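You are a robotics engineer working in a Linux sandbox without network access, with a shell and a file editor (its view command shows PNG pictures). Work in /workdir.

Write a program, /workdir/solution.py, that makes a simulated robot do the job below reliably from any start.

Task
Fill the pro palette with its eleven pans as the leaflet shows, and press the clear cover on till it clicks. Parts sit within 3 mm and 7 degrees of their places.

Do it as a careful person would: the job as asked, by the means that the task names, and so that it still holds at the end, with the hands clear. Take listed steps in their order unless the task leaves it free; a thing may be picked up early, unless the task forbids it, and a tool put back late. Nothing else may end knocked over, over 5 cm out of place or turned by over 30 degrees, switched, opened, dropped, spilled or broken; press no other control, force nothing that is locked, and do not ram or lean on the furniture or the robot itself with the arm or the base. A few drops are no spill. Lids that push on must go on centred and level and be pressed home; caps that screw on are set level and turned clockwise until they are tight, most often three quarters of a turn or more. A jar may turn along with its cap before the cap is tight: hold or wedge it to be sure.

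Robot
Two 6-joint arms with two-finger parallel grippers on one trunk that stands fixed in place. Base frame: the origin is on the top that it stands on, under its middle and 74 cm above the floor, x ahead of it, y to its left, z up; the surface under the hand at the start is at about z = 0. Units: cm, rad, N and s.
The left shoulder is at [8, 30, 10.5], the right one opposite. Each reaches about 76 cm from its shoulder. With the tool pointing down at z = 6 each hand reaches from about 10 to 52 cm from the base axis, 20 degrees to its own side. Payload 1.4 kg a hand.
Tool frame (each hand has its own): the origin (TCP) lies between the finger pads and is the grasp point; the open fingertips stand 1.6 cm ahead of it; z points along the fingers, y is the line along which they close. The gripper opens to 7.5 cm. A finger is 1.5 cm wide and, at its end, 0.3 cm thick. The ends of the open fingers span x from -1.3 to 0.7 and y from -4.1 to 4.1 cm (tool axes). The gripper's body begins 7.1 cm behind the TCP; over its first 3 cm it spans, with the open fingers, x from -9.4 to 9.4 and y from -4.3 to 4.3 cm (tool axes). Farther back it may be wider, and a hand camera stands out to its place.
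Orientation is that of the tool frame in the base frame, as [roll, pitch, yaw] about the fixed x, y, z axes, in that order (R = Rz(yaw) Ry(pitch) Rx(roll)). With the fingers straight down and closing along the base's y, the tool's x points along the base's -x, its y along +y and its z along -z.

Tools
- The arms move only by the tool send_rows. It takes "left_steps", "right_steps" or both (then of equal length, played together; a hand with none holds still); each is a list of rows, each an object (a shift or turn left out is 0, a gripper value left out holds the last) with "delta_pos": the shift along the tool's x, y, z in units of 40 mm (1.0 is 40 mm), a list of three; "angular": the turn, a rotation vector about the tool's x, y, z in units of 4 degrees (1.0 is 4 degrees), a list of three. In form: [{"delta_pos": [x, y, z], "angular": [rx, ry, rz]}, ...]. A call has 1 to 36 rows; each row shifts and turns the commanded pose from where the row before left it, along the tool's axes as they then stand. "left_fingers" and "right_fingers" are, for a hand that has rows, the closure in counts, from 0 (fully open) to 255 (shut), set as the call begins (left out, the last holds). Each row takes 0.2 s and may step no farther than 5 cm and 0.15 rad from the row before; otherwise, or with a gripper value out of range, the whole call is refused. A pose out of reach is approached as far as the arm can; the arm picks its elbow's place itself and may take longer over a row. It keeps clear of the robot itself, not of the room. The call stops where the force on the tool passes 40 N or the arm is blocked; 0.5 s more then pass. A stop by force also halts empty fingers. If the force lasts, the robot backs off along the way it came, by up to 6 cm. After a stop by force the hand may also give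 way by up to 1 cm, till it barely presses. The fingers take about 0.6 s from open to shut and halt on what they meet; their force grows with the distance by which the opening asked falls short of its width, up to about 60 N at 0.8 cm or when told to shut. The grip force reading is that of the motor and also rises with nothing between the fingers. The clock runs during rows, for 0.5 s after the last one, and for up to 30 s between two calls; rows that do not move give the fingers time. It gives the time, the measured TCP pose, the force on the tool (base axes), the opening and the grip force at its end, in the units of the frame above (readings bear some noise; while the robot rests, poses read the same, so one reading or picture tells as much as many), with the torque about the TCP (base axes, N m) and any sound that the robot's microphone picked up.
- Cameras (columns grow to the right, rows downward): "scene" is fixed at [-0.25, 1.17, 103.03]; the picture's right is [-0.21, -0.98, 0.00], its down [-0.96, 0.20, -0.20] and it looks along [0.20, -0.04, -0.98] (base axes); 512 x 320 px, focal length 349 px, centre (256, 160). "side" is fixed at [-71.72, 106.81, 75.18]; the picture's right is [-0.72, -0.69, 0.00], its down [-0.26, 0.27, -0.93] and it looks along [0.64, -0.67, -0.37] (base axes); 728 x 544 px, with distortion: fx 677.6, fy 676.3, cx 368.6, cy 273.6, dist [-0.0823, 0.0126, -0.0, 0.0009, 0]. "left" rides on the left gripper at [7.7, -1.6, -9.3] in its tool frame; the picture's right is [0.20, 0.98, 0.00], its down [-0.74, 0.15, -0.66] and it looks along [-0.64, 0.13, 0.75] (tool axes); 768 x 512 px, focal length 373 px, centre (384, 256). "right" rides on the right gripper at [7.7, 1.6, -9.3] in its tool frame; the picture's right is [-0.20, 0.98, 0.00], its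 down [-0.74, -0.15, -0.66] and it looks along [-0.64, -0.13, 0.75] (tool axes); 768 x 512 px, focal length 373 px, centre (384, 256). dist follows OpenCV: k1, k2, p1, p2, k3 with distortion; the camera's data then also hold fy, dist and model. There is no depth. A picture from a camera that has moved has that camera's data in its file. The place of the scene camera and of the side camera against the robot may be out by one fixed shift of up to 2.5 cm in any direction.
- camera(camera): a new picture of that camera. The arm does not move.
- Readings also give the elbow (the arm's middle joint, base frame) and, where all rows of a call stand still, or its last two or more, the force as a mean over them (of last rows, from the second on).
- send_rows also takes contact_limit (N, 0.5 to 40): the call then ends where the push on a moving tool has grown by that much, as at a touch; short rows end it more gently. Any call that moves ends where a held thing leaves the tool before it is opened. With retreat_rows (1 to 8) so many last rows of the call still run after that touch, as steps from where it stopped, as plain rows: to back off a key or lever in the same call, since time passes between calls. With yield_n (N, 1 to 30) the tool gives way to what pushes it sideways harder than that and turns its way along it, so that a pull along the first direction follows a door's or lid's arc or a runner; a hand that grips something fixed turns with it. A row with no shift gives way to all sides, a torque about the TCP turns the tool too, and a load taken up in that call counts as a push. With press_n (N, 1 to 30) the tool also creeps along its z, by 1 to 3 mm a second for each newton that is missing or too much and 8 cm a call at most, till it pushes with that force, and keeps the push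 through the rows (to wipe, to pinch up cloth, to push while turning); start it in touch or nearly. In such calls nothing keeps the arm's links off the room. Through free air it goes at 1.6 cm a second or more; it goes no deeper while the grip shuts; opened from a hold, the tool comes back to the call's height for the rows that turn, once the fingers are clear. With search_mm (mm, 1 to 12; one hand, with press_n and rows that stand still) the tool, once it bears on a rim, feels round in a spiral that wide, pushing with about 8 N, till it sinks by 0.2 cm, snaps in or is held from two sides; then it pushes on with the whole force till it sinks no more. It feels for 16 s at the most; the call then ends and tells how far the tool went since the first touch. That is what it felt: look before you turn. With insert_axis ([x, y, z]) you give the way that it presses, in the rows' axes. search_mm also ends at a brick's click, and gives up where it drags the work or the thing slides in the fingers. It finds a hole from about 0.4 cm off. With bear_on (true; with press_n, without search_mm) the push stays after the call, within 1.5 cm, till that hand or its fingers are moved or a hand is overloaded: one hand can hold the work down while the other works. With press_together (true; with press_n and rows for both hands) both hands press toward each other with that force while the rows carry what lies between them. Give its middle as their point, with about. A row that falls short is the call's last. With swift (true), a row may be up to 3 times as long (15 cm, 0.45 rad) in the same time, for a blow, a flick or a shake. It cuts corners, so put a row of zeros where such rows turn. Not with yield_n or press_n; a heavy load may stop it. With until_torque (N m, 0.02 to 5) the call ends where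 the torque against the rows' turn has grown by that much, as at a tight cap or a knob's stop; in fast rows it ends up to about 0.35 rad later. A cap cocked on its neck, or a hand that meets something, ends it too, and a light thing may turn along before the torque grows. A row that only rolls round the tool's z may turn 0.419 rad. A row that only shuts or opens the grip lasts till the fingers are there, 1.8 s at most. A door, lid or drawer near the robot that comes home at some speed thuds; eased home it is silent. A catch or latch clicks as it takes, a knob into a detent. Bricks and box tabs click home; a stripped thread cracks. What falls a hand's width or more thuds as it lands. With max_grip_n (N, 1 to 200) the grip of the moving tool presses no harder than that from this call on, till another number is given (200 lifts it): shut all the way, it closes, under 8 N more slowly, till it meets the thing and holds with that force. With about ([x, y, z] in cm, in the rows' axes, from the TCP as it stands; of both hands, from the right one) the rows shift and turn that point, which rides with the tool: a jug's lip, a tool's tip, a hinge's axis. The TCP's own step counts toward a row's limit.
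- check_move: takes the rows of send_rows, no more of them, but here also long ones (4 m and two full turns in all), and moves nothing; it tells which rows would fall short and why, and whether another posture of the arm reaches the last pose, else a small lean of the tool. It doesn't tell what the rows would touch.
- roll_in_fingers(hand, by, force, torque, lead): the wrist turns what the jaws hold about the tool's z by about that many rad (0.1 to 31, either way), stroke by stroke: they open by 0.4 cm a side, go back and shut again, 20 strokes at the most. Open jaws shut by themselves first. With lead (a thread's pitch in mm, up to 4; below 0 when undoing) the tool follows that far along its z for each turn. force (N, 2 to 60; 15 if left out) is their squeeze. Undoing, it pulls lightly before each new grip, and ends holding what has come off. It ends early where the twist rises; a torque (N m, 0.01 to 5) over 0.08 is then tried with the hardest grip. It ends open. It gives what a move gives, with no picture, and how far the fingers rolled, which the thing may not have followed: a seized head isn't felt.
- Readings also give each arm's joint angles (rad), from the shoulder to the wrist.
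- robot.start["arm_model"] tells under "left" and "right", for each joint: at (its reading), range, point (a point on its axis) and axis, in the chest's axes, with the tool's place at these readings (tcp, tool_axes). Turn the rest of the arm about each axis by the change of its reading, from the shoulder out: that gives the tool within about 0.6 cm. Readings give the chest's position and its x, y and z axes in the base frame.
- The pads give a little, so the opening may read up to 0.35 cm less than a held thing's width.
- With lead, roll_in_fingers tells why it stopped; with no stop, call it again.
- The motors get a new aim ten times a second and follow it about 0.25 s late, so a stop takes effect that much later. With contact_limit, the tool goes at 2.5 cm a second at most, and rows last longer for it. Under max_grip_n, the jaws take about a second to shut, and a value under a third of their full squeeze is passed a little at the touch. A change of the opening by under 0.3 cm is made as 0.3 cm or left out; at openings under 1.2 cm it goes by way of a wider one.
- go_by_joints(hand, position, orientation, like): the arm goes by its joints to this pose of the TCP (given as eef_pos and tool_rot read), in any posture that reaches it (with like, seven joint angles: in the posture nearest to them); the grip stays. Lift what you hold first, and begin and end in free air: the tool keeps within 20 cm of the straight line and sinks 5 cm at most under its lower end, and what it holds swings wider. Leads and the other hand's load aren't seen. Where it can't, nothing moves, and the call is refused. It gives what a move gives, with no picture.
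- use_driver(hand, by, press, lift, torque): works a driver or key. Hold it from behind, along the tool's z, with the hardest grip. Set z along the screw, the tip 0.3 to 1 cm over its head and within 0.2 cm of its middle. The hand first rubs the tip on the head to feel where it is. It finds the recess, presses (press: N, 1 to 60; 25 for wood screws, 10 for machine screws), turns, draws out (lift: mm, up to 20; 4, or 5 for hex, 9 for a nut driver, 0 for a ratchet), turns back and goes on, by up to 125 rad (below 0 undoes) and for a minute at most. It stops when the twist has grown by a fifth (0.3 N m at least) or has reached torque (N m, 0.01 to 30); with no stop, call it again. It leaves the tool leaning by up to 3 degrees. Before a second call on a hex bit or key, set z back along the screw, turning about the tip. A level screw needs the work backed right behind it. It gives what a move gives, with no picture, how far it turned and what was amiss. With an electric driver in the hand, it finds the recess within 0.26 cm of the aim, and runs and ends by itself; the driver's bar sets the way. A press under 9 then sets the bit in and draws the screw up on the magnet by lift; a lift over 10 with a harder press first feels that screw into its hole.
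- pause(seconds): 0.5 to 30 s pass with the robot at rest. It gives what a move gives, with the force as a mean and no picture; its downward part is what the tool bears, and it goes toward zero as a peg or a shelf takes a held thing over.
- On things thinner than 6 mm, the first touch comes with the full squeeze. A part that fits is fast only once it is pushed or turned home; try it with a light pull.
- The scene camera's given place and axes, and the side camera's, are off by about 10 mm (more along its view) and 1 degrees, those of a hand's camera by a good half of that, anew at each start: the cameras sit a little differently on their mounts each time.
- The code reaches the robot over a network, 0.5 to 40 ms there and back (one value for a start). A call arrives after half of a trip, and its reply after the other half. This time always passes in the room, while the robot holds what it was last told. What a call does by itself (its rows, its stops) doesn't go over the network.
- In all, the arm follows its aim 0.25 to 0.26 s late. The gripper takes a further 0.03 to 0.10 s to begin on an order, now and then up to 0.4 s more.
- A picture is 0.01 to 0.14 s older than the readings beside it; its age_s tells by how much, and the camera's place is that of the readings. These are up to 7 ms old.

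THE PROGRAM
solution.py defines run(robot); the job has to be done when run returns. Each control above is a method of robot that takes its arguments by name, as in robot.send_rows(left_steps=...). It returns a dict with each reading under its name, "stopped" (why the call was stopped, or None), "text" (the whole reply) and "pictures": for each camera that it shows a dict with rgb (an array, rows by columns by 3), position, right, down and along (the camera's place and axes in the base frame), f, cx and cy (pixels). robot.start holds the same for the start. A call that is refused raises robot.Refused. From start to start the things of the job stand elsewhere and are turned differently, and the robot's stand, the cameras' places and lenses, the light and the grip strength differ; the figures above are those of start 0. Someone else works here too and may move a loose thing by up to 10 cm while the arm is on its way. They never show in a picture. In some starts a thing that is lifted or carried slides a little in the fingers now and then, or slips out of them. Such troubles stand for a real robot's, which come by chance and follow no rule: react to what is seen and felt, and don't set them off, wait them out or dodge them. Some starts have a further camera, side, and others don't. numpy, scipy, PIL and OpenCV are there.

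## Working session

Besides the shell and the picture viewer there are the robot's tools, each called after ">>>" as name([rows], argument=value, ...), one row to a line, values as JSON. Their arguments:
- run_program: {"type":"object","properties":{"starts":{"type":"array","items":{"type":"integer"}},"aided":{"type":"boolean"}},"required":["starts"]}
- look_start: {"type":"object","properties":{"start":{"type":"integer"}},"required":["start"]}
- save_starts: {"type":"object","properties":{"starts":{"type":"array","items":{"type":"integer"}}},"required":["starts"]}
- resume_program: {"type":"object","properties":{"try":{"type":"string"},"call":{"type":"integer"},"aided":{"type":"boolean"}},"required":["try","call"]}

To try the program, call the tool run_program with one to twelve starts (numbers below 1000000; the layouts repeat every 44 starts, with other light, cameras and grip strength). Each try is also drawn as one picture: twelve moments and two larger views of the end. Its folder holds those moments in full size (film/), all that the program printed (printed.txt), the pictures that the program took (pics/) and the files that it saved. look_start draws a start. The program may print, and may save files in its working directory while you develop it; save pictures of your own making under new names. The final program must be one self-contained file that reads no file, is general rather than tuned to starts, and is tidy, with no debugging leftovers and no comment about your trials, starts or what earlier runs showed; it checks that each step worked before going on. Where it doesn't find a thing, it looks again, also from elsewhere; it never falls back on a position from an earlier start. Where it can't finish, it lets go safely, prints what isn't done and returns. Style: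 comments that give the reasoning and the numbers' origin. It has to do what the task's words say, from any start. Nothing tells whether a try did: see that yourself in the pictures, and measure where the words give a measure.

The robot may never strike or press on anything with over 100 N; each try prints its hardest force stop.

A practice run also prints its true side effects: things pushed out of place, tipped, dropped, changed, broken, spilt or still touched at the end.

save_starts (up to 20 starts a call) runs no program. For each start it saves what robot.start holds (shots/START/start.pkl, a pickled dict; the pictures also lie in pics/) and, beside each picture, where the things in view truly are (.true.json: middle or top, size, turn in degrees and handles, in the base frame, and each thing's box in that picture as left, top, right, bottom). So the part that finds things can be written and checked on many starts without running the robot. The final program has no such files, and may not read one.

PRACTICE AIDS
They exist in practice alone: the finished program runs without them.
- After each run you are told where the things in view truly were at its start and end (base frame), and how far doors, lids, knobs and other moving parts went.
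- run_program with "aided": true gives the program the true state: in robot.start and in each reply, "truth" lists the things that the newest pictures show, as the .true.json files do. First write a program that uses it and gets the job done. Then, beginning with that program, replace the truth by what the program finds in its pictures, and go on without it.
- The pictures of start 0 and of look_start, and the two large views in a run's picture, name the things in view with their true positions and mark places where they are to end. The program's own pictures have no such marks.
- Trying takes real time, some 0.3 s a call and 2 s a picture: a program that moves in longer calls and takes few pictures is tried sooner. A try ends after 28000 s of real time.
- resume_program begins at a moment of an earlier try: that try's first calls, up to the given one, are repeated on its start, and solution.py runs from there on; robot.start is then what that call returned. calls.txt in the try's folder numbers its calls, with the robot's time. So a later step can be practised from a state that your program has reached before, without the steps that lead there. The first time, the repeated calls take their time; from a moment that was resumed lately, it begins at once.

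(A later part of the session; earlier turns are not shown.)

>>> run_program(starts=[0,7,18,23,27,41], aided=true)

```text
start 0: the program ran to its end; ended at 569 s after 306 calls; force stops 0; side effects: none; picture: runs/016_start0/film.png
truly, at the start (base frame, cm): face powder pan middle [42.9, -3.7, 1.5], turned 77.0 degrees; contour pan middle [30.9, -3.7, 1.5], turned 144.0 degrees; highlighter pan middle [38.2, -20.9, 1.5], turned -17.0 degrees; red lip pan middle [15.5, 11.1, 0.7], turned -119.0 degrees; pink lip pan middle [44.6, -31.3, 1.5], turned -70.0 degrees; orange lip pan middle [23.5, -0.8, 1.5], turned -67.0 degrees; teal shadow pan middle [36.6, 16.5, 0.7], turned 113.0 degrees; purple shadow pan middle [55.7, 4.2, 0.7], turned -41.0 degrees; green shadow pan middle [21.3, 5.7, 1.5], turned 70.0 degrees; blue shadow pan middle [27.4, 13.9, 0.7], turned 90.0 degrees; yellow shadow pan middle [39.7, -14.9, 1.5], turned 11.0 degrees; palette cover middle [27.7, -45.2, 2.5], turned -136.0 degrees; beige work board middle [31.6, -20.5, 0.7], turned -90.0 degrees; pro palette middle [26.6, -20.5, 1.8], turned -90.0 degrees; palette leaflet middle [59.2, -23.4, 13.3], turned -93.0 degrees; guide ring middle [34.6, 22.8, -32.2], turned -90.0 degrees
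truly, at the end (base frame, cm): face powder pan middle [29.6, -14.2, 2.9], turned 32.0 degrees; contour pan middle [30.7, -20.7, 2.9], turned 91.0 degrees; highlighter pan middle [30.6, -26.9, 2.9], turned -90.0 degrees; red lip pan middle [26.6, -19.5, 2.9], turned 90.0 degrees; pink lip pan middle [26.6, -23.8, 2.9], turned 0.0 degrees; orange lip pan middle [26.6, -28.1, 2.9], turned -89.0 degrees; teal shadow pan middle [22.4, -13.0, 2.9], turned 54.0 degrees; purple shadow pan middle [22.3, -16.7, 2.9], turned -130.0 degrees; green shadow pan middle [22.3, -20.5, 2.9], turned 41.0 degrees; blue shadow pan middle [22.3, -24.3, 2.9], turned 136.0 degrees; yellow shadow pan middle [22.3, -28.1, 2.9], turned -3.0 degrees; palette cover middle [26.6, -20.5, 3.9], turned -90.0 degrees; pro palette middle [26.6, -20.5, 1.8], turned -90.0 degrees; beige work board middle [31.6, -20.5, 0.7], turned -90.0 degrees; palette leaflet middle [59.2, -23.4, 13.3], turned -93.0 degrees
0.78 aside 0.24 up 1.05 tilt 1.8 turn 0.0
[257]       trim 6 miss mm [-0.   0.2] height 0.49
[258]       entered yellow shadow pan aside 0.02 up 0.02 stretch 1.000
[261] look 59 r [ 23.  -27.8   6.9] pal 0.89/366 s1.4 corr 0.03 0.0 
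[261]    home yellow shadow pan True 0.05 -0.02 0.8 0.0
[261] grip blue shadow pan at [28.  14.1  1.7] tilt 0 right pitch -8 gap 4.4 cost 0.2 direct cpu 26
[263] look 60 r [28.3 14.   7.1]  - 
[270] look 61 r [ 23.4 -23.9   7.6] pal 0.98/358 s1.9 corr 0.09 0.2 held d 0.08 1.1 depth 0.46 aside 0.15 up 3.10 tilt 1.2 turn 0.0
[272] look 62 r [ 23.7 -24.    5.5] pal 1.00/319 s1.4 corr 0.01 0.1 held d 0.01 0.3 depth 0.45 aside 0.23 up 0.97 tilt 1.2 turn 0.0
[274]       trim 2 miss mm [-0.  0.] height 0.31
[275]       entered blue shadow pan aside 0.03 up -0.05 stretch 1.000
[278] look 63 r [ 23.4 -23.9   6.7] pal 0.90/369 s0.9 corr 0.02 0.0 
[278]    home blue shadow pan True 0.06 0.04 0.1 0.0
[280] look 64 r [ 25.3 -24.7  14.9] pal 0.97/439 s2.4 corr 0.07 0.2 
[280]    home highlighter pan True 0.04 -0.05 0.4 0.3
[280]    home contour pan True 0.09 0.00 1.8 1.6
[280]    home face powder pan True 0.00 -0.05 0.7 0.0
[280]    home orange lip pan True 0.06 -0.01 0.8 1.3
[280]    home pink lip pan True 0.06 -0.02 0.9 0.1
[280]    home red lip pan True 0.02 0.06 1.1 0.3
[280]    home green shadow pan True 0.04 0.01 0.4 0.0
[280]    home purple shadow pan True 0.07 0.02 0.6 0.0
[280]    home teal shadow pan True 0.06 -0.02 0.8 0.0
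[280]    home yellow shadow pan True 0.02 -0.08 0.3 0.0
[280]    home blue shadow pan True 0.07 0.08 1.0 0.0
[280] grip cover at [ 28.5 -45.    2.7] tilt 0 right pitch 0 gap 6.3 cost 0.0 direct cpu 27
[282] look 65 r [ 28.  -45.4   7. ]  - 
[288] look 66 r [ 27.2 -20.    8.8] pal 0.92/437 s1.9 corr 0.04 0.1 held d 0.03 0.4 depth -0.22 aside 0.07 up 2.97 tilt 1.1 turn 0.1
[290] look 67 r [ 27.2 -20.1   6.6] pal 0.89/417 s1.5 corr 0.04 0.1 held d 0.01 0.0 depth -0.22 aside 0.11 up 0.75 tilt 0.9 turn 0.5
[295]       trim 4 miss mm [0.1 0.1] height 0.44
[296]       entered cover aside 0.05 up 0.10 stretch 1.000
[297] look 68 r [ 27.2 -20.1   5.9] pal 0.90/411 s0.6 corr 0.01 0.0 held d 0.01 0.0 depth -0.22 aside 0.04 up 0.09 tilt 0.1 turn 0.0
[298]     send_rows {'press_n': 15} None 
[300]     send_rows {'press_n': 22} None heard: snap
[304] look 69 r [ 27.3 -20.    8.5] pal 0.93/422 s1.8 corr 0.03 0.1 
[304]    home cover True 0.01 -0.02 0.1 0.1
The palette is filled and its cover has clicked on.
cpu 28 pictures 70

start 7: the program ran to its end; ended at 606 s after 305 calls; force stops 0; side effects: none; picture: runs/016_start7/film.png
truly, at the start (base frame, cm): face powder pan middle [29.7, 16.1, 0.7], turned -98.0 degrees; contour pan middle [23.7, 5.5, 1.5], turned -75.0 degrees; highlighter pan middle [37.6, -20.1, 1.5], turned 4.0 degrees; red lip pan middle [9.9, 4.0, 0.7], turned 52.0 degrees; pink lip pan middle [44.9, -3.9, 1.5], turned -123.0 degrees; orange lip pan middle [17.4, 16.1, 0.7], turned -13.0 degrees; teal shadow pan middle [23.6, -1.1, 1.5], turned -32.0 degrees; purple shadow pan middle [50.5, 7.8, 0.7], turned 102.0 degrees; green shadow pan middle [38.3, 11.6, 0.7], turned -75.0 degrees; blue shadow pan middle [13.5, -2.0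, 0.7], turned -101.0 degrees; yellow shadow pan middle [37.0, -11.5, 1.5], turned 58.0 degrees; palette cover middle [24.3, -45.2, 2.5], turned 50.0 degrees; beige work board middle [31.6, -20.5, 0.7], turned -90.0 degrees; pro palette middle [26.6, -20.5, 1.8], turned -90.0 degrees; palette leaflet middle [59.7, -21.1, 13.3], turned -87.0 degrees
truly, at the end (base frame, cm): face powder pan middle [29.5, -14.3, 2.9], turned -143.0 degrees; contour pan middle [30.7, -20.7, 2.9], turned -90.0 degrees; highlighter pan middle [30.6, -26.9, 2.9], turned 90.0 degrees; red lip pan middle [26.5, -19.5, 2.9], turned 0.0 degrees; pink lip pan middle [26.5, -23.8, 2.9], turned 90.0 degrees; orange lip pan middle [26.6, -28.1, 2.9], turned -89.0 degrees; teal shadow pan middle [22.4, -12.9, 2.9], turned -47.0 degrees; purple shadow pan middle [22.4, -16.7, 2.9], turned -33.0 degrees; green shadow pan middle [22.4, -20.6, 2.9], turned 165.0 degrees; blue shadow pan middle [22.3, -24.3, 2.9], turned -175.0 degrees; yellow shadow pan middle [22.4, -28.1, 2.9], turned 37.0 degrees; palette cover middle [26.6, -20.5, 3.9], turned 90.0 degrees; pro palette middle [26.6, -20.5, 1.8], turned -90.0 degrees; beige work board middle [31.6, -20.5, 0.7], turned -90.0 degrees; palette leaflet middle [59.7, -21.1, 13.3], turned -87.0 degrees
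0.19 up 0.89 tilt 1.6 turn 0.0
[273]       trim 1 miss mm [ 0.2 -0.2] height 0.31
[274]       entered blue shadow pan aside 0.06 up 0.07 stretch 1.000
[277] look 64 r [ 21.8 -24.2   6.8] pal 0.88/381 s2.4 corr 0.01 0.1 
[277]    home blue shadow pan True 0.09 0.05 0.7 0.0
[279] look 65 r [ 38.  -21.6   8.9] pal 0.97/450 s3.1 corr 0.13 0.1 
[279]    home highlighter pan True 0.05 -0.13 1.2 0.3
[279]    home contour pan False 0.07 -0.11 2.1 0.3
[279]    home face powder pan True 0.08 -0.08 1.1 0.0
[279]    home orange lip pan True 0.04 -0.05 0.4 1.2
[279]    home pink lip pan True 0.04 -0.01 0.8 0.2
[279]    home red lip pan False 0.04 -0.00 0.2 0.4
[279]    home green shadow pan False 0.05 -0.05 1.4 0.0
[279]    home purple shadow pan False 0.04 -0.00 1.2 0.0
[279]    home teal shadow pan False 0.07 0.02 2.7 0.0
[279]    home yellow shadow pan False 0.02 0.04 0.6 0.0
[279]    home blue shadow pan False 0.08 -0.00 2.6 0.0
[281] look 66 r [ 25.5 -24.7   9. ] pal 0.95/453 s4.2 corr 0.07 0.1 
[281]    home highlighter pan True 0.07 0.04 0.7 0.3
[281]    home contour pan True 0.02 0.01 0.4 0.2
[281]    home face powder pan True 0.09 0.03 0.5 0.0
[281]    home orange lip pan True 0.05 0.09 0.3 1.2
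[281]    home pink lip pan True 0.03 -0.00 0.6 0.0
[281]    home red lip pan True 0.05 0.05 1.0 0.3
[281]    home green shadow pan True 0.10 0.14 0.6 0.0
[281]    home purple shadow pan True 0.10 0.12 0.5 0.0
[281]    home teal shadow pan True 0.08 0.04 1.9 0.0
[281]    home yellow shadow pan True 0.07 0.08 0.4 0.0
[281]    home blue shadow pan True 0.11 0.17 1.1 0.0
[281] grip cover at [ 23.8 -44.8   2.7] tilt 0 right pitch 0 gap 6.3 cost 0.0 direct cpu 30
[283] look 67 r [ 23.5 -44.8   6.9]  - 
[290] look 68 r [ 26.  -20.3   8.9] pal 0.93/437 s2.3 corr 0.07 0.1 held d 0.05 0.8 depth -0.20 aside 0.37 up 3.09 tilt 0.5 turn 0.3
[292] look 69 r [ 26.3 -20.6   6.7] pal 0.91/411 s2.2 corr 0.04 0.1 held d 0.02 0.1 depth -0.21 aside 0.26 up 0.92 tilt 1.0 turn 0.1
[294]       trim 2 miss mm [ 0.2 -0.2] height 0.28
[295]       entered cover aside 0.05 up 0.12 stretch 1.000
[296] look 70 r [ 26.1 -20.6   5.9] pal 0.90/403 s1.5 corr 0.02 0.0 held d 0.01 0.0 depth -0.20 aside 0.03 up 0.14 tilt 0.2 turn 0.2
[297]     send_rows {'press_n': 15} None 
[299]     send_rows {'press_n': 22} None heard: snap
[303] look 71 r [ 26.1 -20.6   8.5] pal 0.92/428 s0.6 corr 0.02 0.1 
[303]    home cover True 0.02 -0.02 0.2 0.1
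The palette is filled and its cover has clicked on.
cpu 31 pictures 72

start 18: the program crashed; ended at 881 s after 341 calls; force stops 0; side effects: palette brown is still touched; picture: runs/016_start18/film.png
truly, at the start (base frame, cm): face powder pan middle [41.4, -3.5, 1.5], turned -90.0 degrees; contour pan middle [55.0, 8.2, 0.7], turned 71.0 degrees; highlighter pan middle [36.7, -21.6, 1.5], turned 73.0 degrees; red lip pan middle [31.3, 15.5, 0.7], turned -101.0 degrees; pink lip pan middle [16.7, -28.9, 1.2], turned 118.0 degrees; orange lip pan middle [37.5, 15.9, 0.7], turned -64.0 degrees; teal shadow pan middle [16.5, 0.5, 1.1], turned 0.0 degrees; purple shadow pan middle [10.9, 2.2, 0.7], turned 159.0 degrees; green shadow pan middle [29.1, 3.0, 1.5], turned -100.0 degrees; blue shadow pan middle [22.6, 1.8, 1.5], turned -176.0 degrees; yellow shadow pan middle [34.3, 5.2, 1.5], turned -42.0 degrees; palette cover middle [32.8, -48.4, 2.5], turned 75.0 degrees; beige work board middle [31.6, -20.5, 0.7], turned -90.0 degrees; pro palette middle [26.6, -20.5, 1.8], turned -90.0 degrees; palette leaflet middle [58.9, -20.4, 13.3], turned -87.0 degrees
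truly, at the end (base frame, cm): face powder pan middle [41.4, -3.5, 1.5], turned -90.0 degrees; contour pan middle [2.4, -29.4, 32.1], turned 168.0 degrees; highlighter pan middle [30.7, -26.9, 2.9], turned 90.0 degrees; red lip pan middle [31.3, 15.5, 0.7], turned -101.0 degrees; pink lip pan middle [16.7, -28.9, 1.2], turned 118.0 degrees; orange lip pan middle [11.7, -6.9, 0.7], turned -90.0 degrees; teal shadow pan middle [16.5, 0.5, 1.1], turned 0.0 degrees; purple shadow pan middle [10.9, 2.2, 0.7], turned 159.0 degrees; green shadow pan middle [29.1, 3.0, 1.5], turned -100.0 degrees; blue shadow pan middle [22.6, 1.8, 1.5], turned -176.0 degrees; yellow shadow pan middle [34.3, 5.2, 1.5], turned -42.0 degrees; palette cover middle [32.8, -48.4, 2.5], turned 75.0 degrees; pro palette middle [26.6, -20.5, 1.8], turned -90.0 degrees
lip pan at [11.7 -6.8  1.4] tilt 0 right pitch 15 gap 4.4 cost 0.6 direct cpu 59
Setback: there is no clear way for the right arm
Setback: there is no room to put the contour pan down
Setback: there is no room to put the contour pan down
Setback: there is no room to put the contour pan down
[340] grip orange lip pan at [11.7 -6.8  1.4] tilt 0 right pitch 0 gap 4.4 cost 0.0 direct cpu 59
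Setback: there is no clear way for the right arm
Traceback (most recent call last):
  File "solution.py", line 1666, in install
    arm, direct = self.pick(part)
                  ~~~~~~~~~^^^^^^
  File "solution.py", line 1519, in pick
    self.travel(arm, self.above(arm, part, grip), grip.gap)
    ~~~~~~~~~~~^^^^^^^^^^^^^^^^^^^^^^^^^^^^^^^^^^^^^^^^^^^^
  File "solution.py", line 1271, in travel
    self.go(arm, T, gap)
    ~~~~~~~^^^^^^^^^^^^^
  File "solution.py", line 1285, in go
    raise Setback(f"there is no clear way for the {arm.hand} arm")
<run_path>.Setback: there is no clear way for the right arm

During handling of the above exception, another exception occurred:

Traceback (most recent call last):
  File "solution.py", line 1787, in run
    _run(Spy(robot));print(f'cpu {time.process_time()-T0:.0f} pictures {len(LOG)}')
    ~~~~^^^^^^^^^^^^
  File "solution.py", line 1711, in run
    job.do()
    ~~~~~~^^
  File "solution.py", line 1701, in do
    self.install(pan)
    ~~~~~~~~~~~~^^^^^
  File "solution.py", line 1679, in install
    self.recover()
    ~~~~~~~~~~~~^^
  File "solution.py", line 1654, in recover
    self.rise(arm)
    ~~~~~~~~~^^^^^
  File "solution.py", line 1301, in rise
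    arm.follow(path)
    ~~~~~~~~~~^^^^^^
  File "solution.py", line 656, in follow
    self.send(commands + commands[-1:] * settle, **options)
    ~~~~~~~~~^^^^^^^^^^^^^^^^^^^^^^^^^^^^^^^^^^^^^^^^^^^^^^
  File "solution.py", line 627, in send
    reply = self.robot.send_rows(**{h + "_steps": [row(a, b) for a, b in zip(poses, poses[1:])]}, **options)
  File "solution.py", line 1732, in g
    r=f(**k);NC[0]+=1;s.tr(r)
Refused: row 8 steps farther than a row can; nothing moved

start 23: the program ran to its end; ended at 671 s after 375 calls; force stops 0; side effects: none; picture: runs/016_start23/film.png
truly, at the start (base frame, cm): face powder pan middle [41.8, 11.9, 0.7], turned 97.0 degrees; contour pan middle [41.4, -13.0, 1.5], turned -90.0 degrees; highlighter pan middle [38.4, -23.2, 1.5], turned -160.0 degrees; red lip pan middle [17.9, 6.4, 1.5], turned -118.0 degrees; pink lip pan middle [41.4, -29.3, 1.5], turned -90.0 degrees; orange lip pan middle [56.9, 5.2, 0.7], turned 120.0 degrees; teal shadow pan middle [36.1, -3.2, 1.5], turned -108.0 degrees; purple shadow pan middle [18.3, 15.2, 0.7], turned -140.0 degrees; green shadow pan middle [35.9, 4.4, 1.5], turned 44.0 degrees; blue shadow pan middle [28.5, 17.1, 0.7], turned 61.0 degrees; yellow shadow pan middle [30.3, -6.2, 1.5], turned -51.0 degrees; palette cover middle [29.9, -45.6, 2.5], turned -95.0 degrees; beige work board middle [31.6, -20.5, 0.7], turned -90.0 degrees; pro palette middle [26.6, -20.5, 1.8], turned -90.0 degrees; palette leaflet middle [58.5, -21.4, 13.3], turned -91.0 degrees
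truly, at the end (base frame, cm): face powder pan middle [29.5, -14.2, 2.9], turned 39.0 degrees; contour pan middle [30.7, -20.7, 2.9], turned -90.0 degrees; highlighter pan middle [30.7, -27.0, 2.9], turned -90.0 degrees; red lip pan middle [26.6, -19.6, 2.9], turned 180.0 degrees; pink lip pan middle [26.6, -23.8, 2.9], turned -90.0 degrees; orange lip pan middle [26.6, -28.1, 2.9], turned 90.0 degrees; teal shadow pan middle [22.4, -13.0, 2.9], turned -77.0 degrees; purple shadow pan middle [22.4, -16.8, 2.9], turned 175.0 degrees; green shadow pan middle [22.4, -20.5, 2.9], turned 1.0 degrees; blue shadow pan middle [22.4, -24.3, 2.9], turned -57.0 degrees; yellow shadow pan middle [22.4, -28.1, 2.9], turned -96.0 degrees; palette cover middle [26.6, -20.5, 3.9], turned -90.0 degrees; pro palette middle [26.6, -20.5, 1.8], turned -90.0 degrees; beige work board middle [31.6, -20.5, 0.7], turned -90.0 degrees; palette leaflet middle [58.5, -21.4, 13.3], turned -91.0 degrees
ip blue shadow pan at [29.4 17.   2. ] tilt 0 left pitch 0 gap 4.4 cost 0.0 relay cpu 26
[322] look 71 l [29.4 16.8  6.7]  - 
[329] look 72 l [14.4 -7.   7.8] pal 0.99/235 s1.4 corr 0.08 0.1 held d 0.12 3.0 depth 0.71 aside 19.82 up 3.51 tilt 3.2 turn 0.0
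[333] grip blue shadow pan at [14.7 -7.2  1.4] tilt 0 right pitch 0 gap 4.4 cost 0.0 direct cpu 27
[336] look 73 r [14.7 -7.2  6.8] pal 0.89/93 s3.4 corr 0.06 0.2 
[343] look 74 r [ 24.4 -24.2   7.4] pal 0.94/342 s2.4 corr 0.04 0.1 held d 0.17 0.6 depth 0.67 aside 0.21 up 3.08 tilt 0.9 turn 0.0
[345] look 75 r [ 24.6 -24.3   5.3] pal 0.95/332 s2.6 corr 0.03 0.1 held d 0.00 0.4 depth 0.67 aside 0.39 up 0.96 tilt 1.5 turn 0.0
[346]       trim 0 miss mm [0.3 0. ] height 0.31
[347]       entered blue shadow pan aside 0.08 up 0.09 stretch 1.000
[350] look 76 r [ 24.2 -24.2   7. ] pal 0.84/350 s2.0 corr 0.03 0.1 
[350]    home blue shadow pan True 0.08 -0.10 1.9 0.0
[352] look 77 r [ 25.5 -24.9  15.2] pal 0.96/421 s1.4 corr 0.05 0.1 
[352]    home highlighter pan True 0.02 -0.09 4.3 2.5
[352]    home contour pan True 0.03 -0.05 2.9 1.2
[352]    home face powder pan True 0.04 -0.07 0.6 0.0
[352]    home orange lip pan True 0.05 -0.04 0.4 0.2
[352]    home pink lip pan True 0.06 -0.05 0.4 0.2
[352]    home red lip pan True 0.03 -0.01 0.2 0.4
[352]    home green shadow pan True 0.04 -0.02 0.3 0.0
[352]    home purple shadow pan True 0.11 -0.02 2.7 0.0
[352]    home teal shadow pan True 0.09 -0.02 2.0 0.0
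[352]    home yellow shadow pan True 0.04 -0.04 1.0 0.0
[352]    home blue shadow pan True 0.15 0.04 3.8 0.0
[352] grip cover at [ 32.5 -45.3   2.8] tilt 0 right pitch 0 gap 6.3 cost 0.0 direct cpu 28
[354] look 78 r [ 32.5 -45.3   7.1]  - 
[361] look 79 r [ 28.9 -20.4   8.9] pal 0.97/381 s2.0 corr 0.05 0.1 held d 0.07 0.1 depth -0.32 aside 0.44 up 3.02 tilt 0.4 turn 0.1
[363] look 80 r [ 28.5 -20.3   6.8] pal 0.92/389 s2.2 corr 0.03 0.1 held d 0.00 0.0 depth -0.32 aside 0.06 up 0.89 tilt 0.9 turn 0.1
[364]       trim 1 miss mm [-0.1 -0.1] height 0.25
[365]       entered cover aside 0.08 up 0.07 stretch 1.000
[366] look 81 r [ 28.6 -20.3   6. ] pal 0.92/383 s0.6 corr 0.01 0.0 held d 0.00 0.0 depth -0.32 aside 0.07 up 0.08 tilt 0.1 turn 0.1
[367]     send_rows {'press_n': 15} None 
[369]     send_rows {'press_n': 22} None heard: snap
[373] look 82 r [ 28.5 -20.4   8.4] pal 0.93/399 s1.7 corr 0.03 0.1 
[373]    home cover True 0.03 -0.03 0.2 0.1
The palette is filled and its cover has clicked on.
cpu 29 pictures 83

start 27: the program ran to its end; ended at 889 s after 449 calls; force stops 0; side effects: none; picture: runs/016_start27/film.png
truly, at the start (base frame, cm): face powder pan middle [6.1, 46.9, 0.7], turned -101.0 degrees; contour pan middle [41.4, 27.0, 1.5], turned -90.0 degrees; highlighter pan middle [41.4, 18.3, 1.5], turned -90.0 degrees; red lip pan middle [42.6, 45.3, 1.5], turned 167.0 degrees; pink lip pan middle [44.5, 5.2, 1.5], turned -2.0 degrees; orange lip pan middle [28.5, 56.0, 0.7], turned 147.0 degrees; teal shadow pan middle [20.8, 41.1, 1.5], turned 131.0 degrees; purple shadow pan middle [45.8, 55.0, 0.7], turned -43.0 degrees; green shadow pan middle [35.8, 55.5, 0.7], turned -136.0 degrees; blue shadow pan middle [29.2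, 33.5, 1.5], turned -89.0 degrees; yellow shadow pan middle [50.7, 47.0, 0.7], turned 92.0 degrees; palette cover middle [25.0, -6.0, 2.5], turned -47.0 degrees
truly, at the end (base frame, cm): face powder pan middle [29.6, 25.7, 2.9], turned 154.0 degrees; contour pan middle [41.9, 26.9, 2.2], turned -91.0 degrees; highlighter pan middle [30.7, 13.1, 2.9], turned -90.0 degrees; red lip pan middle [26.6, 20.5, 2.9], turned -180.0 degrees; pink lip pan middle [26.6, 16.2, 2.9], turned -2.0 degrees; orange lip pan middle [26.6, 11.8, 2.9], turned 90.0 degrees; teal shadow pan middle [22.4, 27.1, 2.9], turned 102.0 degrees; purple shadow pan middle [22.4, 23.3, 2.9], turned 166.0 degrees; green shadow pan middle [22.5, 19.5, 2.9], turned 86.0 degrees; blue shadow pan middle [22.5, 15.7, 2.9], turned -148.0 degrees; yellow shadow pan middle [22.5, 11.9, 2.9], turned -89.0 degrees; palette cover middle [25.0, -6.0, 2.5], turned -47.0 degrees; pro palette middle [26.6, 19.5, 1.8], turned -90.0 degrees; beige work board middle [31.6, 19.5, 0.7], turned -90.0 degrees; palette leaflet middle [58.6, 17.4, 13.3], turned -89.0 degrees
green shadow pan True 0.02 0.05 0.7 0.0
[443]    home purple shadow pan True 0.05 0.06 0.5 0.0
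[443]    home teal shadow pan True 0.02 0.02 0.2 0.0
[443]    home yellow shadow pan True 0.02 -0.02 1.1 0.0
[443]    home blue shadow pan True 0.01 0.03 0.2 0.0
Setback: the contour pan can't be gripped where it lies
Setback: the contour pan can't be gripped where it lies
Setback: the contour pan can't be gripped where it lies
Setback: the contour pan can't be gripped where it lies
Setback: the contour pan can't be gripped where it lies
Setback: the contour pan can't be gripped where it lies
Setback: the contour pan can't be gripped where it lies
Setback: the contour pan can't be gripped where it lies
[445] look 98 l [28.8 16.8  9.3] pal 0.99/428 s1.7 corr 0.02 0.1 
[445]    home highlighter pan True 0.04 -0.02 0.5 0.4
[445]    home contour pan False 0.00 0.00 0.0 0.0
[445]    home face powder pan True 0.05 0.01 0.4 0.0
[445]    home orange lip pan True 0.04 0.00 0.6 0.1
[445]    home pink lip pan True 0.01 -0.07 0.5 1.6
[445]    home red lip pan True 0.04 -0.03 0.2 0.1
[445]    home green shadow pan True 0.06 0.02 0.9 0.0
[445]    home purple shadow pan True 0.03 0.03 0.6 0.0
[445]    home teal shadow pan True 0.11 -0.03 3.4 0.0
[445]    home yellow shadow pan True 0.01 -0.04 0.7 0.0
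[445]    home blue shadow pan True 0.02 0.02 0.7 0.0
Setback: the contour pan can't be gripped where it lies
Setback: the contour pan can't be gripped where it lies
Setback: the contour pan can't be gripped where it lies
Setback: the contour pan can't be gripped where it lies
Setback: the contour pan can't be gripped where it lies
Setback: the contour pan can't be gripped where it lies
Setback: the contour pan can't be gripped where it lies
Setback: the contour pan can't be gripped where it lies
[447] look 99 l [28.9 16.9  9.3] pal 0.99/429 s2.1 corr 0.02 0.1 
[447]    home highlighter pan True 0.03 -0.01 0.6 0.3
[447]    home contour pan False 0.00 0.00 0.0 0.0
[447]    home face powder pan True 0.04 0.02 0.3 0.0
[447]    home orange lip pan True 0.03 0.02 0.6 0.1
[447]    home pink lip pan True 0.01 -0.03 0.5 1.5
[447]    home red lip pan True 0.03 -0.04 0.6 0.1
[447]    home green shadow pan True 0.06 0.04 0.9 0.0
[447]    home purple shadow pan True 0.04 0.04 0.5 0.0
[447]    home teal shadow pan True 0.01 0.01 0.6 0.0
[447]    home yellow shadow pan True 0.02 0.01 0.9 0.0
[447]    home blue shadow pan True 0.01 0.05 0.5 0.0
Not in place: contour pan, cover
cpu 40 pictures 100

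start 41: the program ran to its end; ended at 744 s after 333 calls; force stops 0; side effects: none; picture: runs/016_start41/film.png
truly, at the start (base frame, cm): face powder pan middle [34.9, 4.6, 1.5], turned -42.0 degrees; contour pan middle [39.5, -3.4, 1.5], turned 95.0 degrees; highlighter pan middle [42.3, -10.4, 1.5], turned -121.0 degrees; red lip pan middle [7.7, 10.0, 0.7], turned -1.0 degrees; pink lip pan middle [18.7, -25.2, 1.5], turned 125.0 degrees; orange lip pan middle [28.9, 22.1, 0.7], turned 165.0 degrees; teal shadow pan middle [56.2, 14.2, 0.7], turned -100.0 degrees; purple shadow pan middle [37.0, 23.7, 0.7], turned -117.0 degrees; green shadow pan middle [33.6, 12.3, 1.5], turned 98.0 degrees; blue shadow pan middle [40.7, 15.3, 1.5], turned -152.0 degrees; yellow shadow pan middle [54.3, 22.3, 0.7], turned -110.0 degrees; palette cover middle [30.1, -40.5, 2.4], turned -14.0 degrees; beige work board middle [31.6, -10.5, 0.7], turned -90.0 degrees; pro palette middle [26.6, -10.5, 1.8], turned -90.0 degrees; palette leaflet middle [58.8, -10.8, 13.3], turned -92.0 degrees; press bed middle [39.6, 19.3, -28.9], turned -90.0 degrees
truly, at the end (base frame, cm): face powder pan middle [29.6, -4.2, 2.9], turned -13.0 degrees; contour pan middle [30.7, -10.7, 2.9], turned 90.0 degrees; highlighter pan middle [30.7, -16.9, 2.9], turned -90.0 degrees; red lip pan middle [26.6, -9.5, 2.9], turned 0.0 degrees; pink lip pan middle [26.6, -13.8, 2.9], turned 179.0 degrees; orange lip pan middle [26.6, -18.1, 2.9], turned 0.0 degrees; teal shadow pan middle [56.2, 14.2, 0.7], turned -100.0 degrees; purple shadow pan middle [22.4, -6.7, 2.9], turned -164.0 degrees; green shadow pan middle [22.4, -10.5, 2.9], turned 66.0 degrees; blue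 shadow pan middle [22.4, -14.3, 2.9], turned 115.0 degrees; yellow shadow pan middle [22.3, -18.1, 2.9], turned 144.0 degrees; palette cover middle [30.1, -40.5, 2.4], turned -14.0 degrees; pro palette middle [26.6, -10.5, 1.8], turned -90.0 degrees; beige work board middle [31.6, -10.5, 0.7], turned -90.0 degrees; palette leaflet middle [58.8, -10.8, 13.3], turned -92.0 degrees
.05 0.8 0.0
[327]    home teal shadow pan False 0.00 -0.00 0.0 0.0
[327]    home yellow shadow pan True 0.03 -0.03 1.4 0.0
[327]    home blue shadow pan True 0.03 -0.01 2.1 0.0
Setback: the teal shadow pan can't be gripped where it lies
Setback: the teal shadow pan can't be gripped where it lies
Setback: the teal shadow pan can't be gripped where it lies
Setback: the teal shadow pan can't be gripped where it lies
Setback: the teal shadow pan can't be gripped where it lies
Setback: the teal shadow pan can't be gripped where it lies
Setback: the teal shadow pan can't be gripped where it lies
Setback: the teal shadow pan can't be gripped where it lies
[329] look 85 r [29.3 -6.6  9.1] pal 0.99/397 s2.9 corr 0.03 0.1 
[329]    home highlighter pan True 0.06 -0.03 0.5 0.0
[329]    home contour pan True 0.03 -0.03 0.0 0.4
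[329]    home face powder pan True 0.04 -0.03 0.3 0.0
[329]    home orange lip pan True 0.04 -0.03 0.0 0.2
[329]    home pink lip pan True 0.06 -0.04 0.8 0.6
[329]    home red lip pan True 0.03 -0.02 0.3 0.2
[329]    home green shadow pan True 0.06 -0.05 1.2 0.0
[329]    home purple shadow pan True 0.05 -0.08 2.0 0.0
[329]    home teal shadow pan False 0.00 -0.00 0.0 0.0
[329]    home yellow shadow pan True 0.02 -0.04 1.6 0.0
[329]    home blue shadow pan True 0.04 0.00 2.1 0.0
Setback: the teal shadow pan can't be gripped where it lies
Setback: the teal shadow pan can't be gripped where it lies
Setback: the teal shadow pan can't be gripped where it lies
Setback: the teal shadow pan can't be gripped where it lies
Setback: the teal shadow pan can't be gripped where it lies
Setback: the teal shadow pan can't be gripped where it lies
Setback: the teal shadow pan can't be gripped where it lies
Setback: the teal shadow pan can't be gripped where it lies
[331] look 86 r [29.3 -6.7  9. ] pal 0.98/395 s1.8 corr 0.03 0.1 
[331]    home highlighter pan True 0.05 -0.02 0.7 0.1
[331]    home contour pan True 0.03 -0.04 0.2 0.3
[331]    home face powder pan True 0.03 -0.04 0.4 0.0
[331]    home orange lip pan True 0.04 -0.04 0.2 0.1
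[331]    home pink lip pan True 0.05 -0.04 0.6 0.7
[331]    home red lip pan True 0.03 -0.02 0.3 0.3
[331]    home green shadow pan True 0.07 -0.05 1.5 0.0
[331]    home purple shadow pan True 0.02 -0.07 0.6 0.0
[331]    home teal shadow pan False 0.00 -0.00 0.0 0.0
[331]    home yellow shadow pan True 0.03 -0.04 1.6 0.0
[331]    home blue shadow pan True 0.04 -0.02 2.1 0.0
Not in place: teal shadow pan, cover
cpu 45 pictures 87
```

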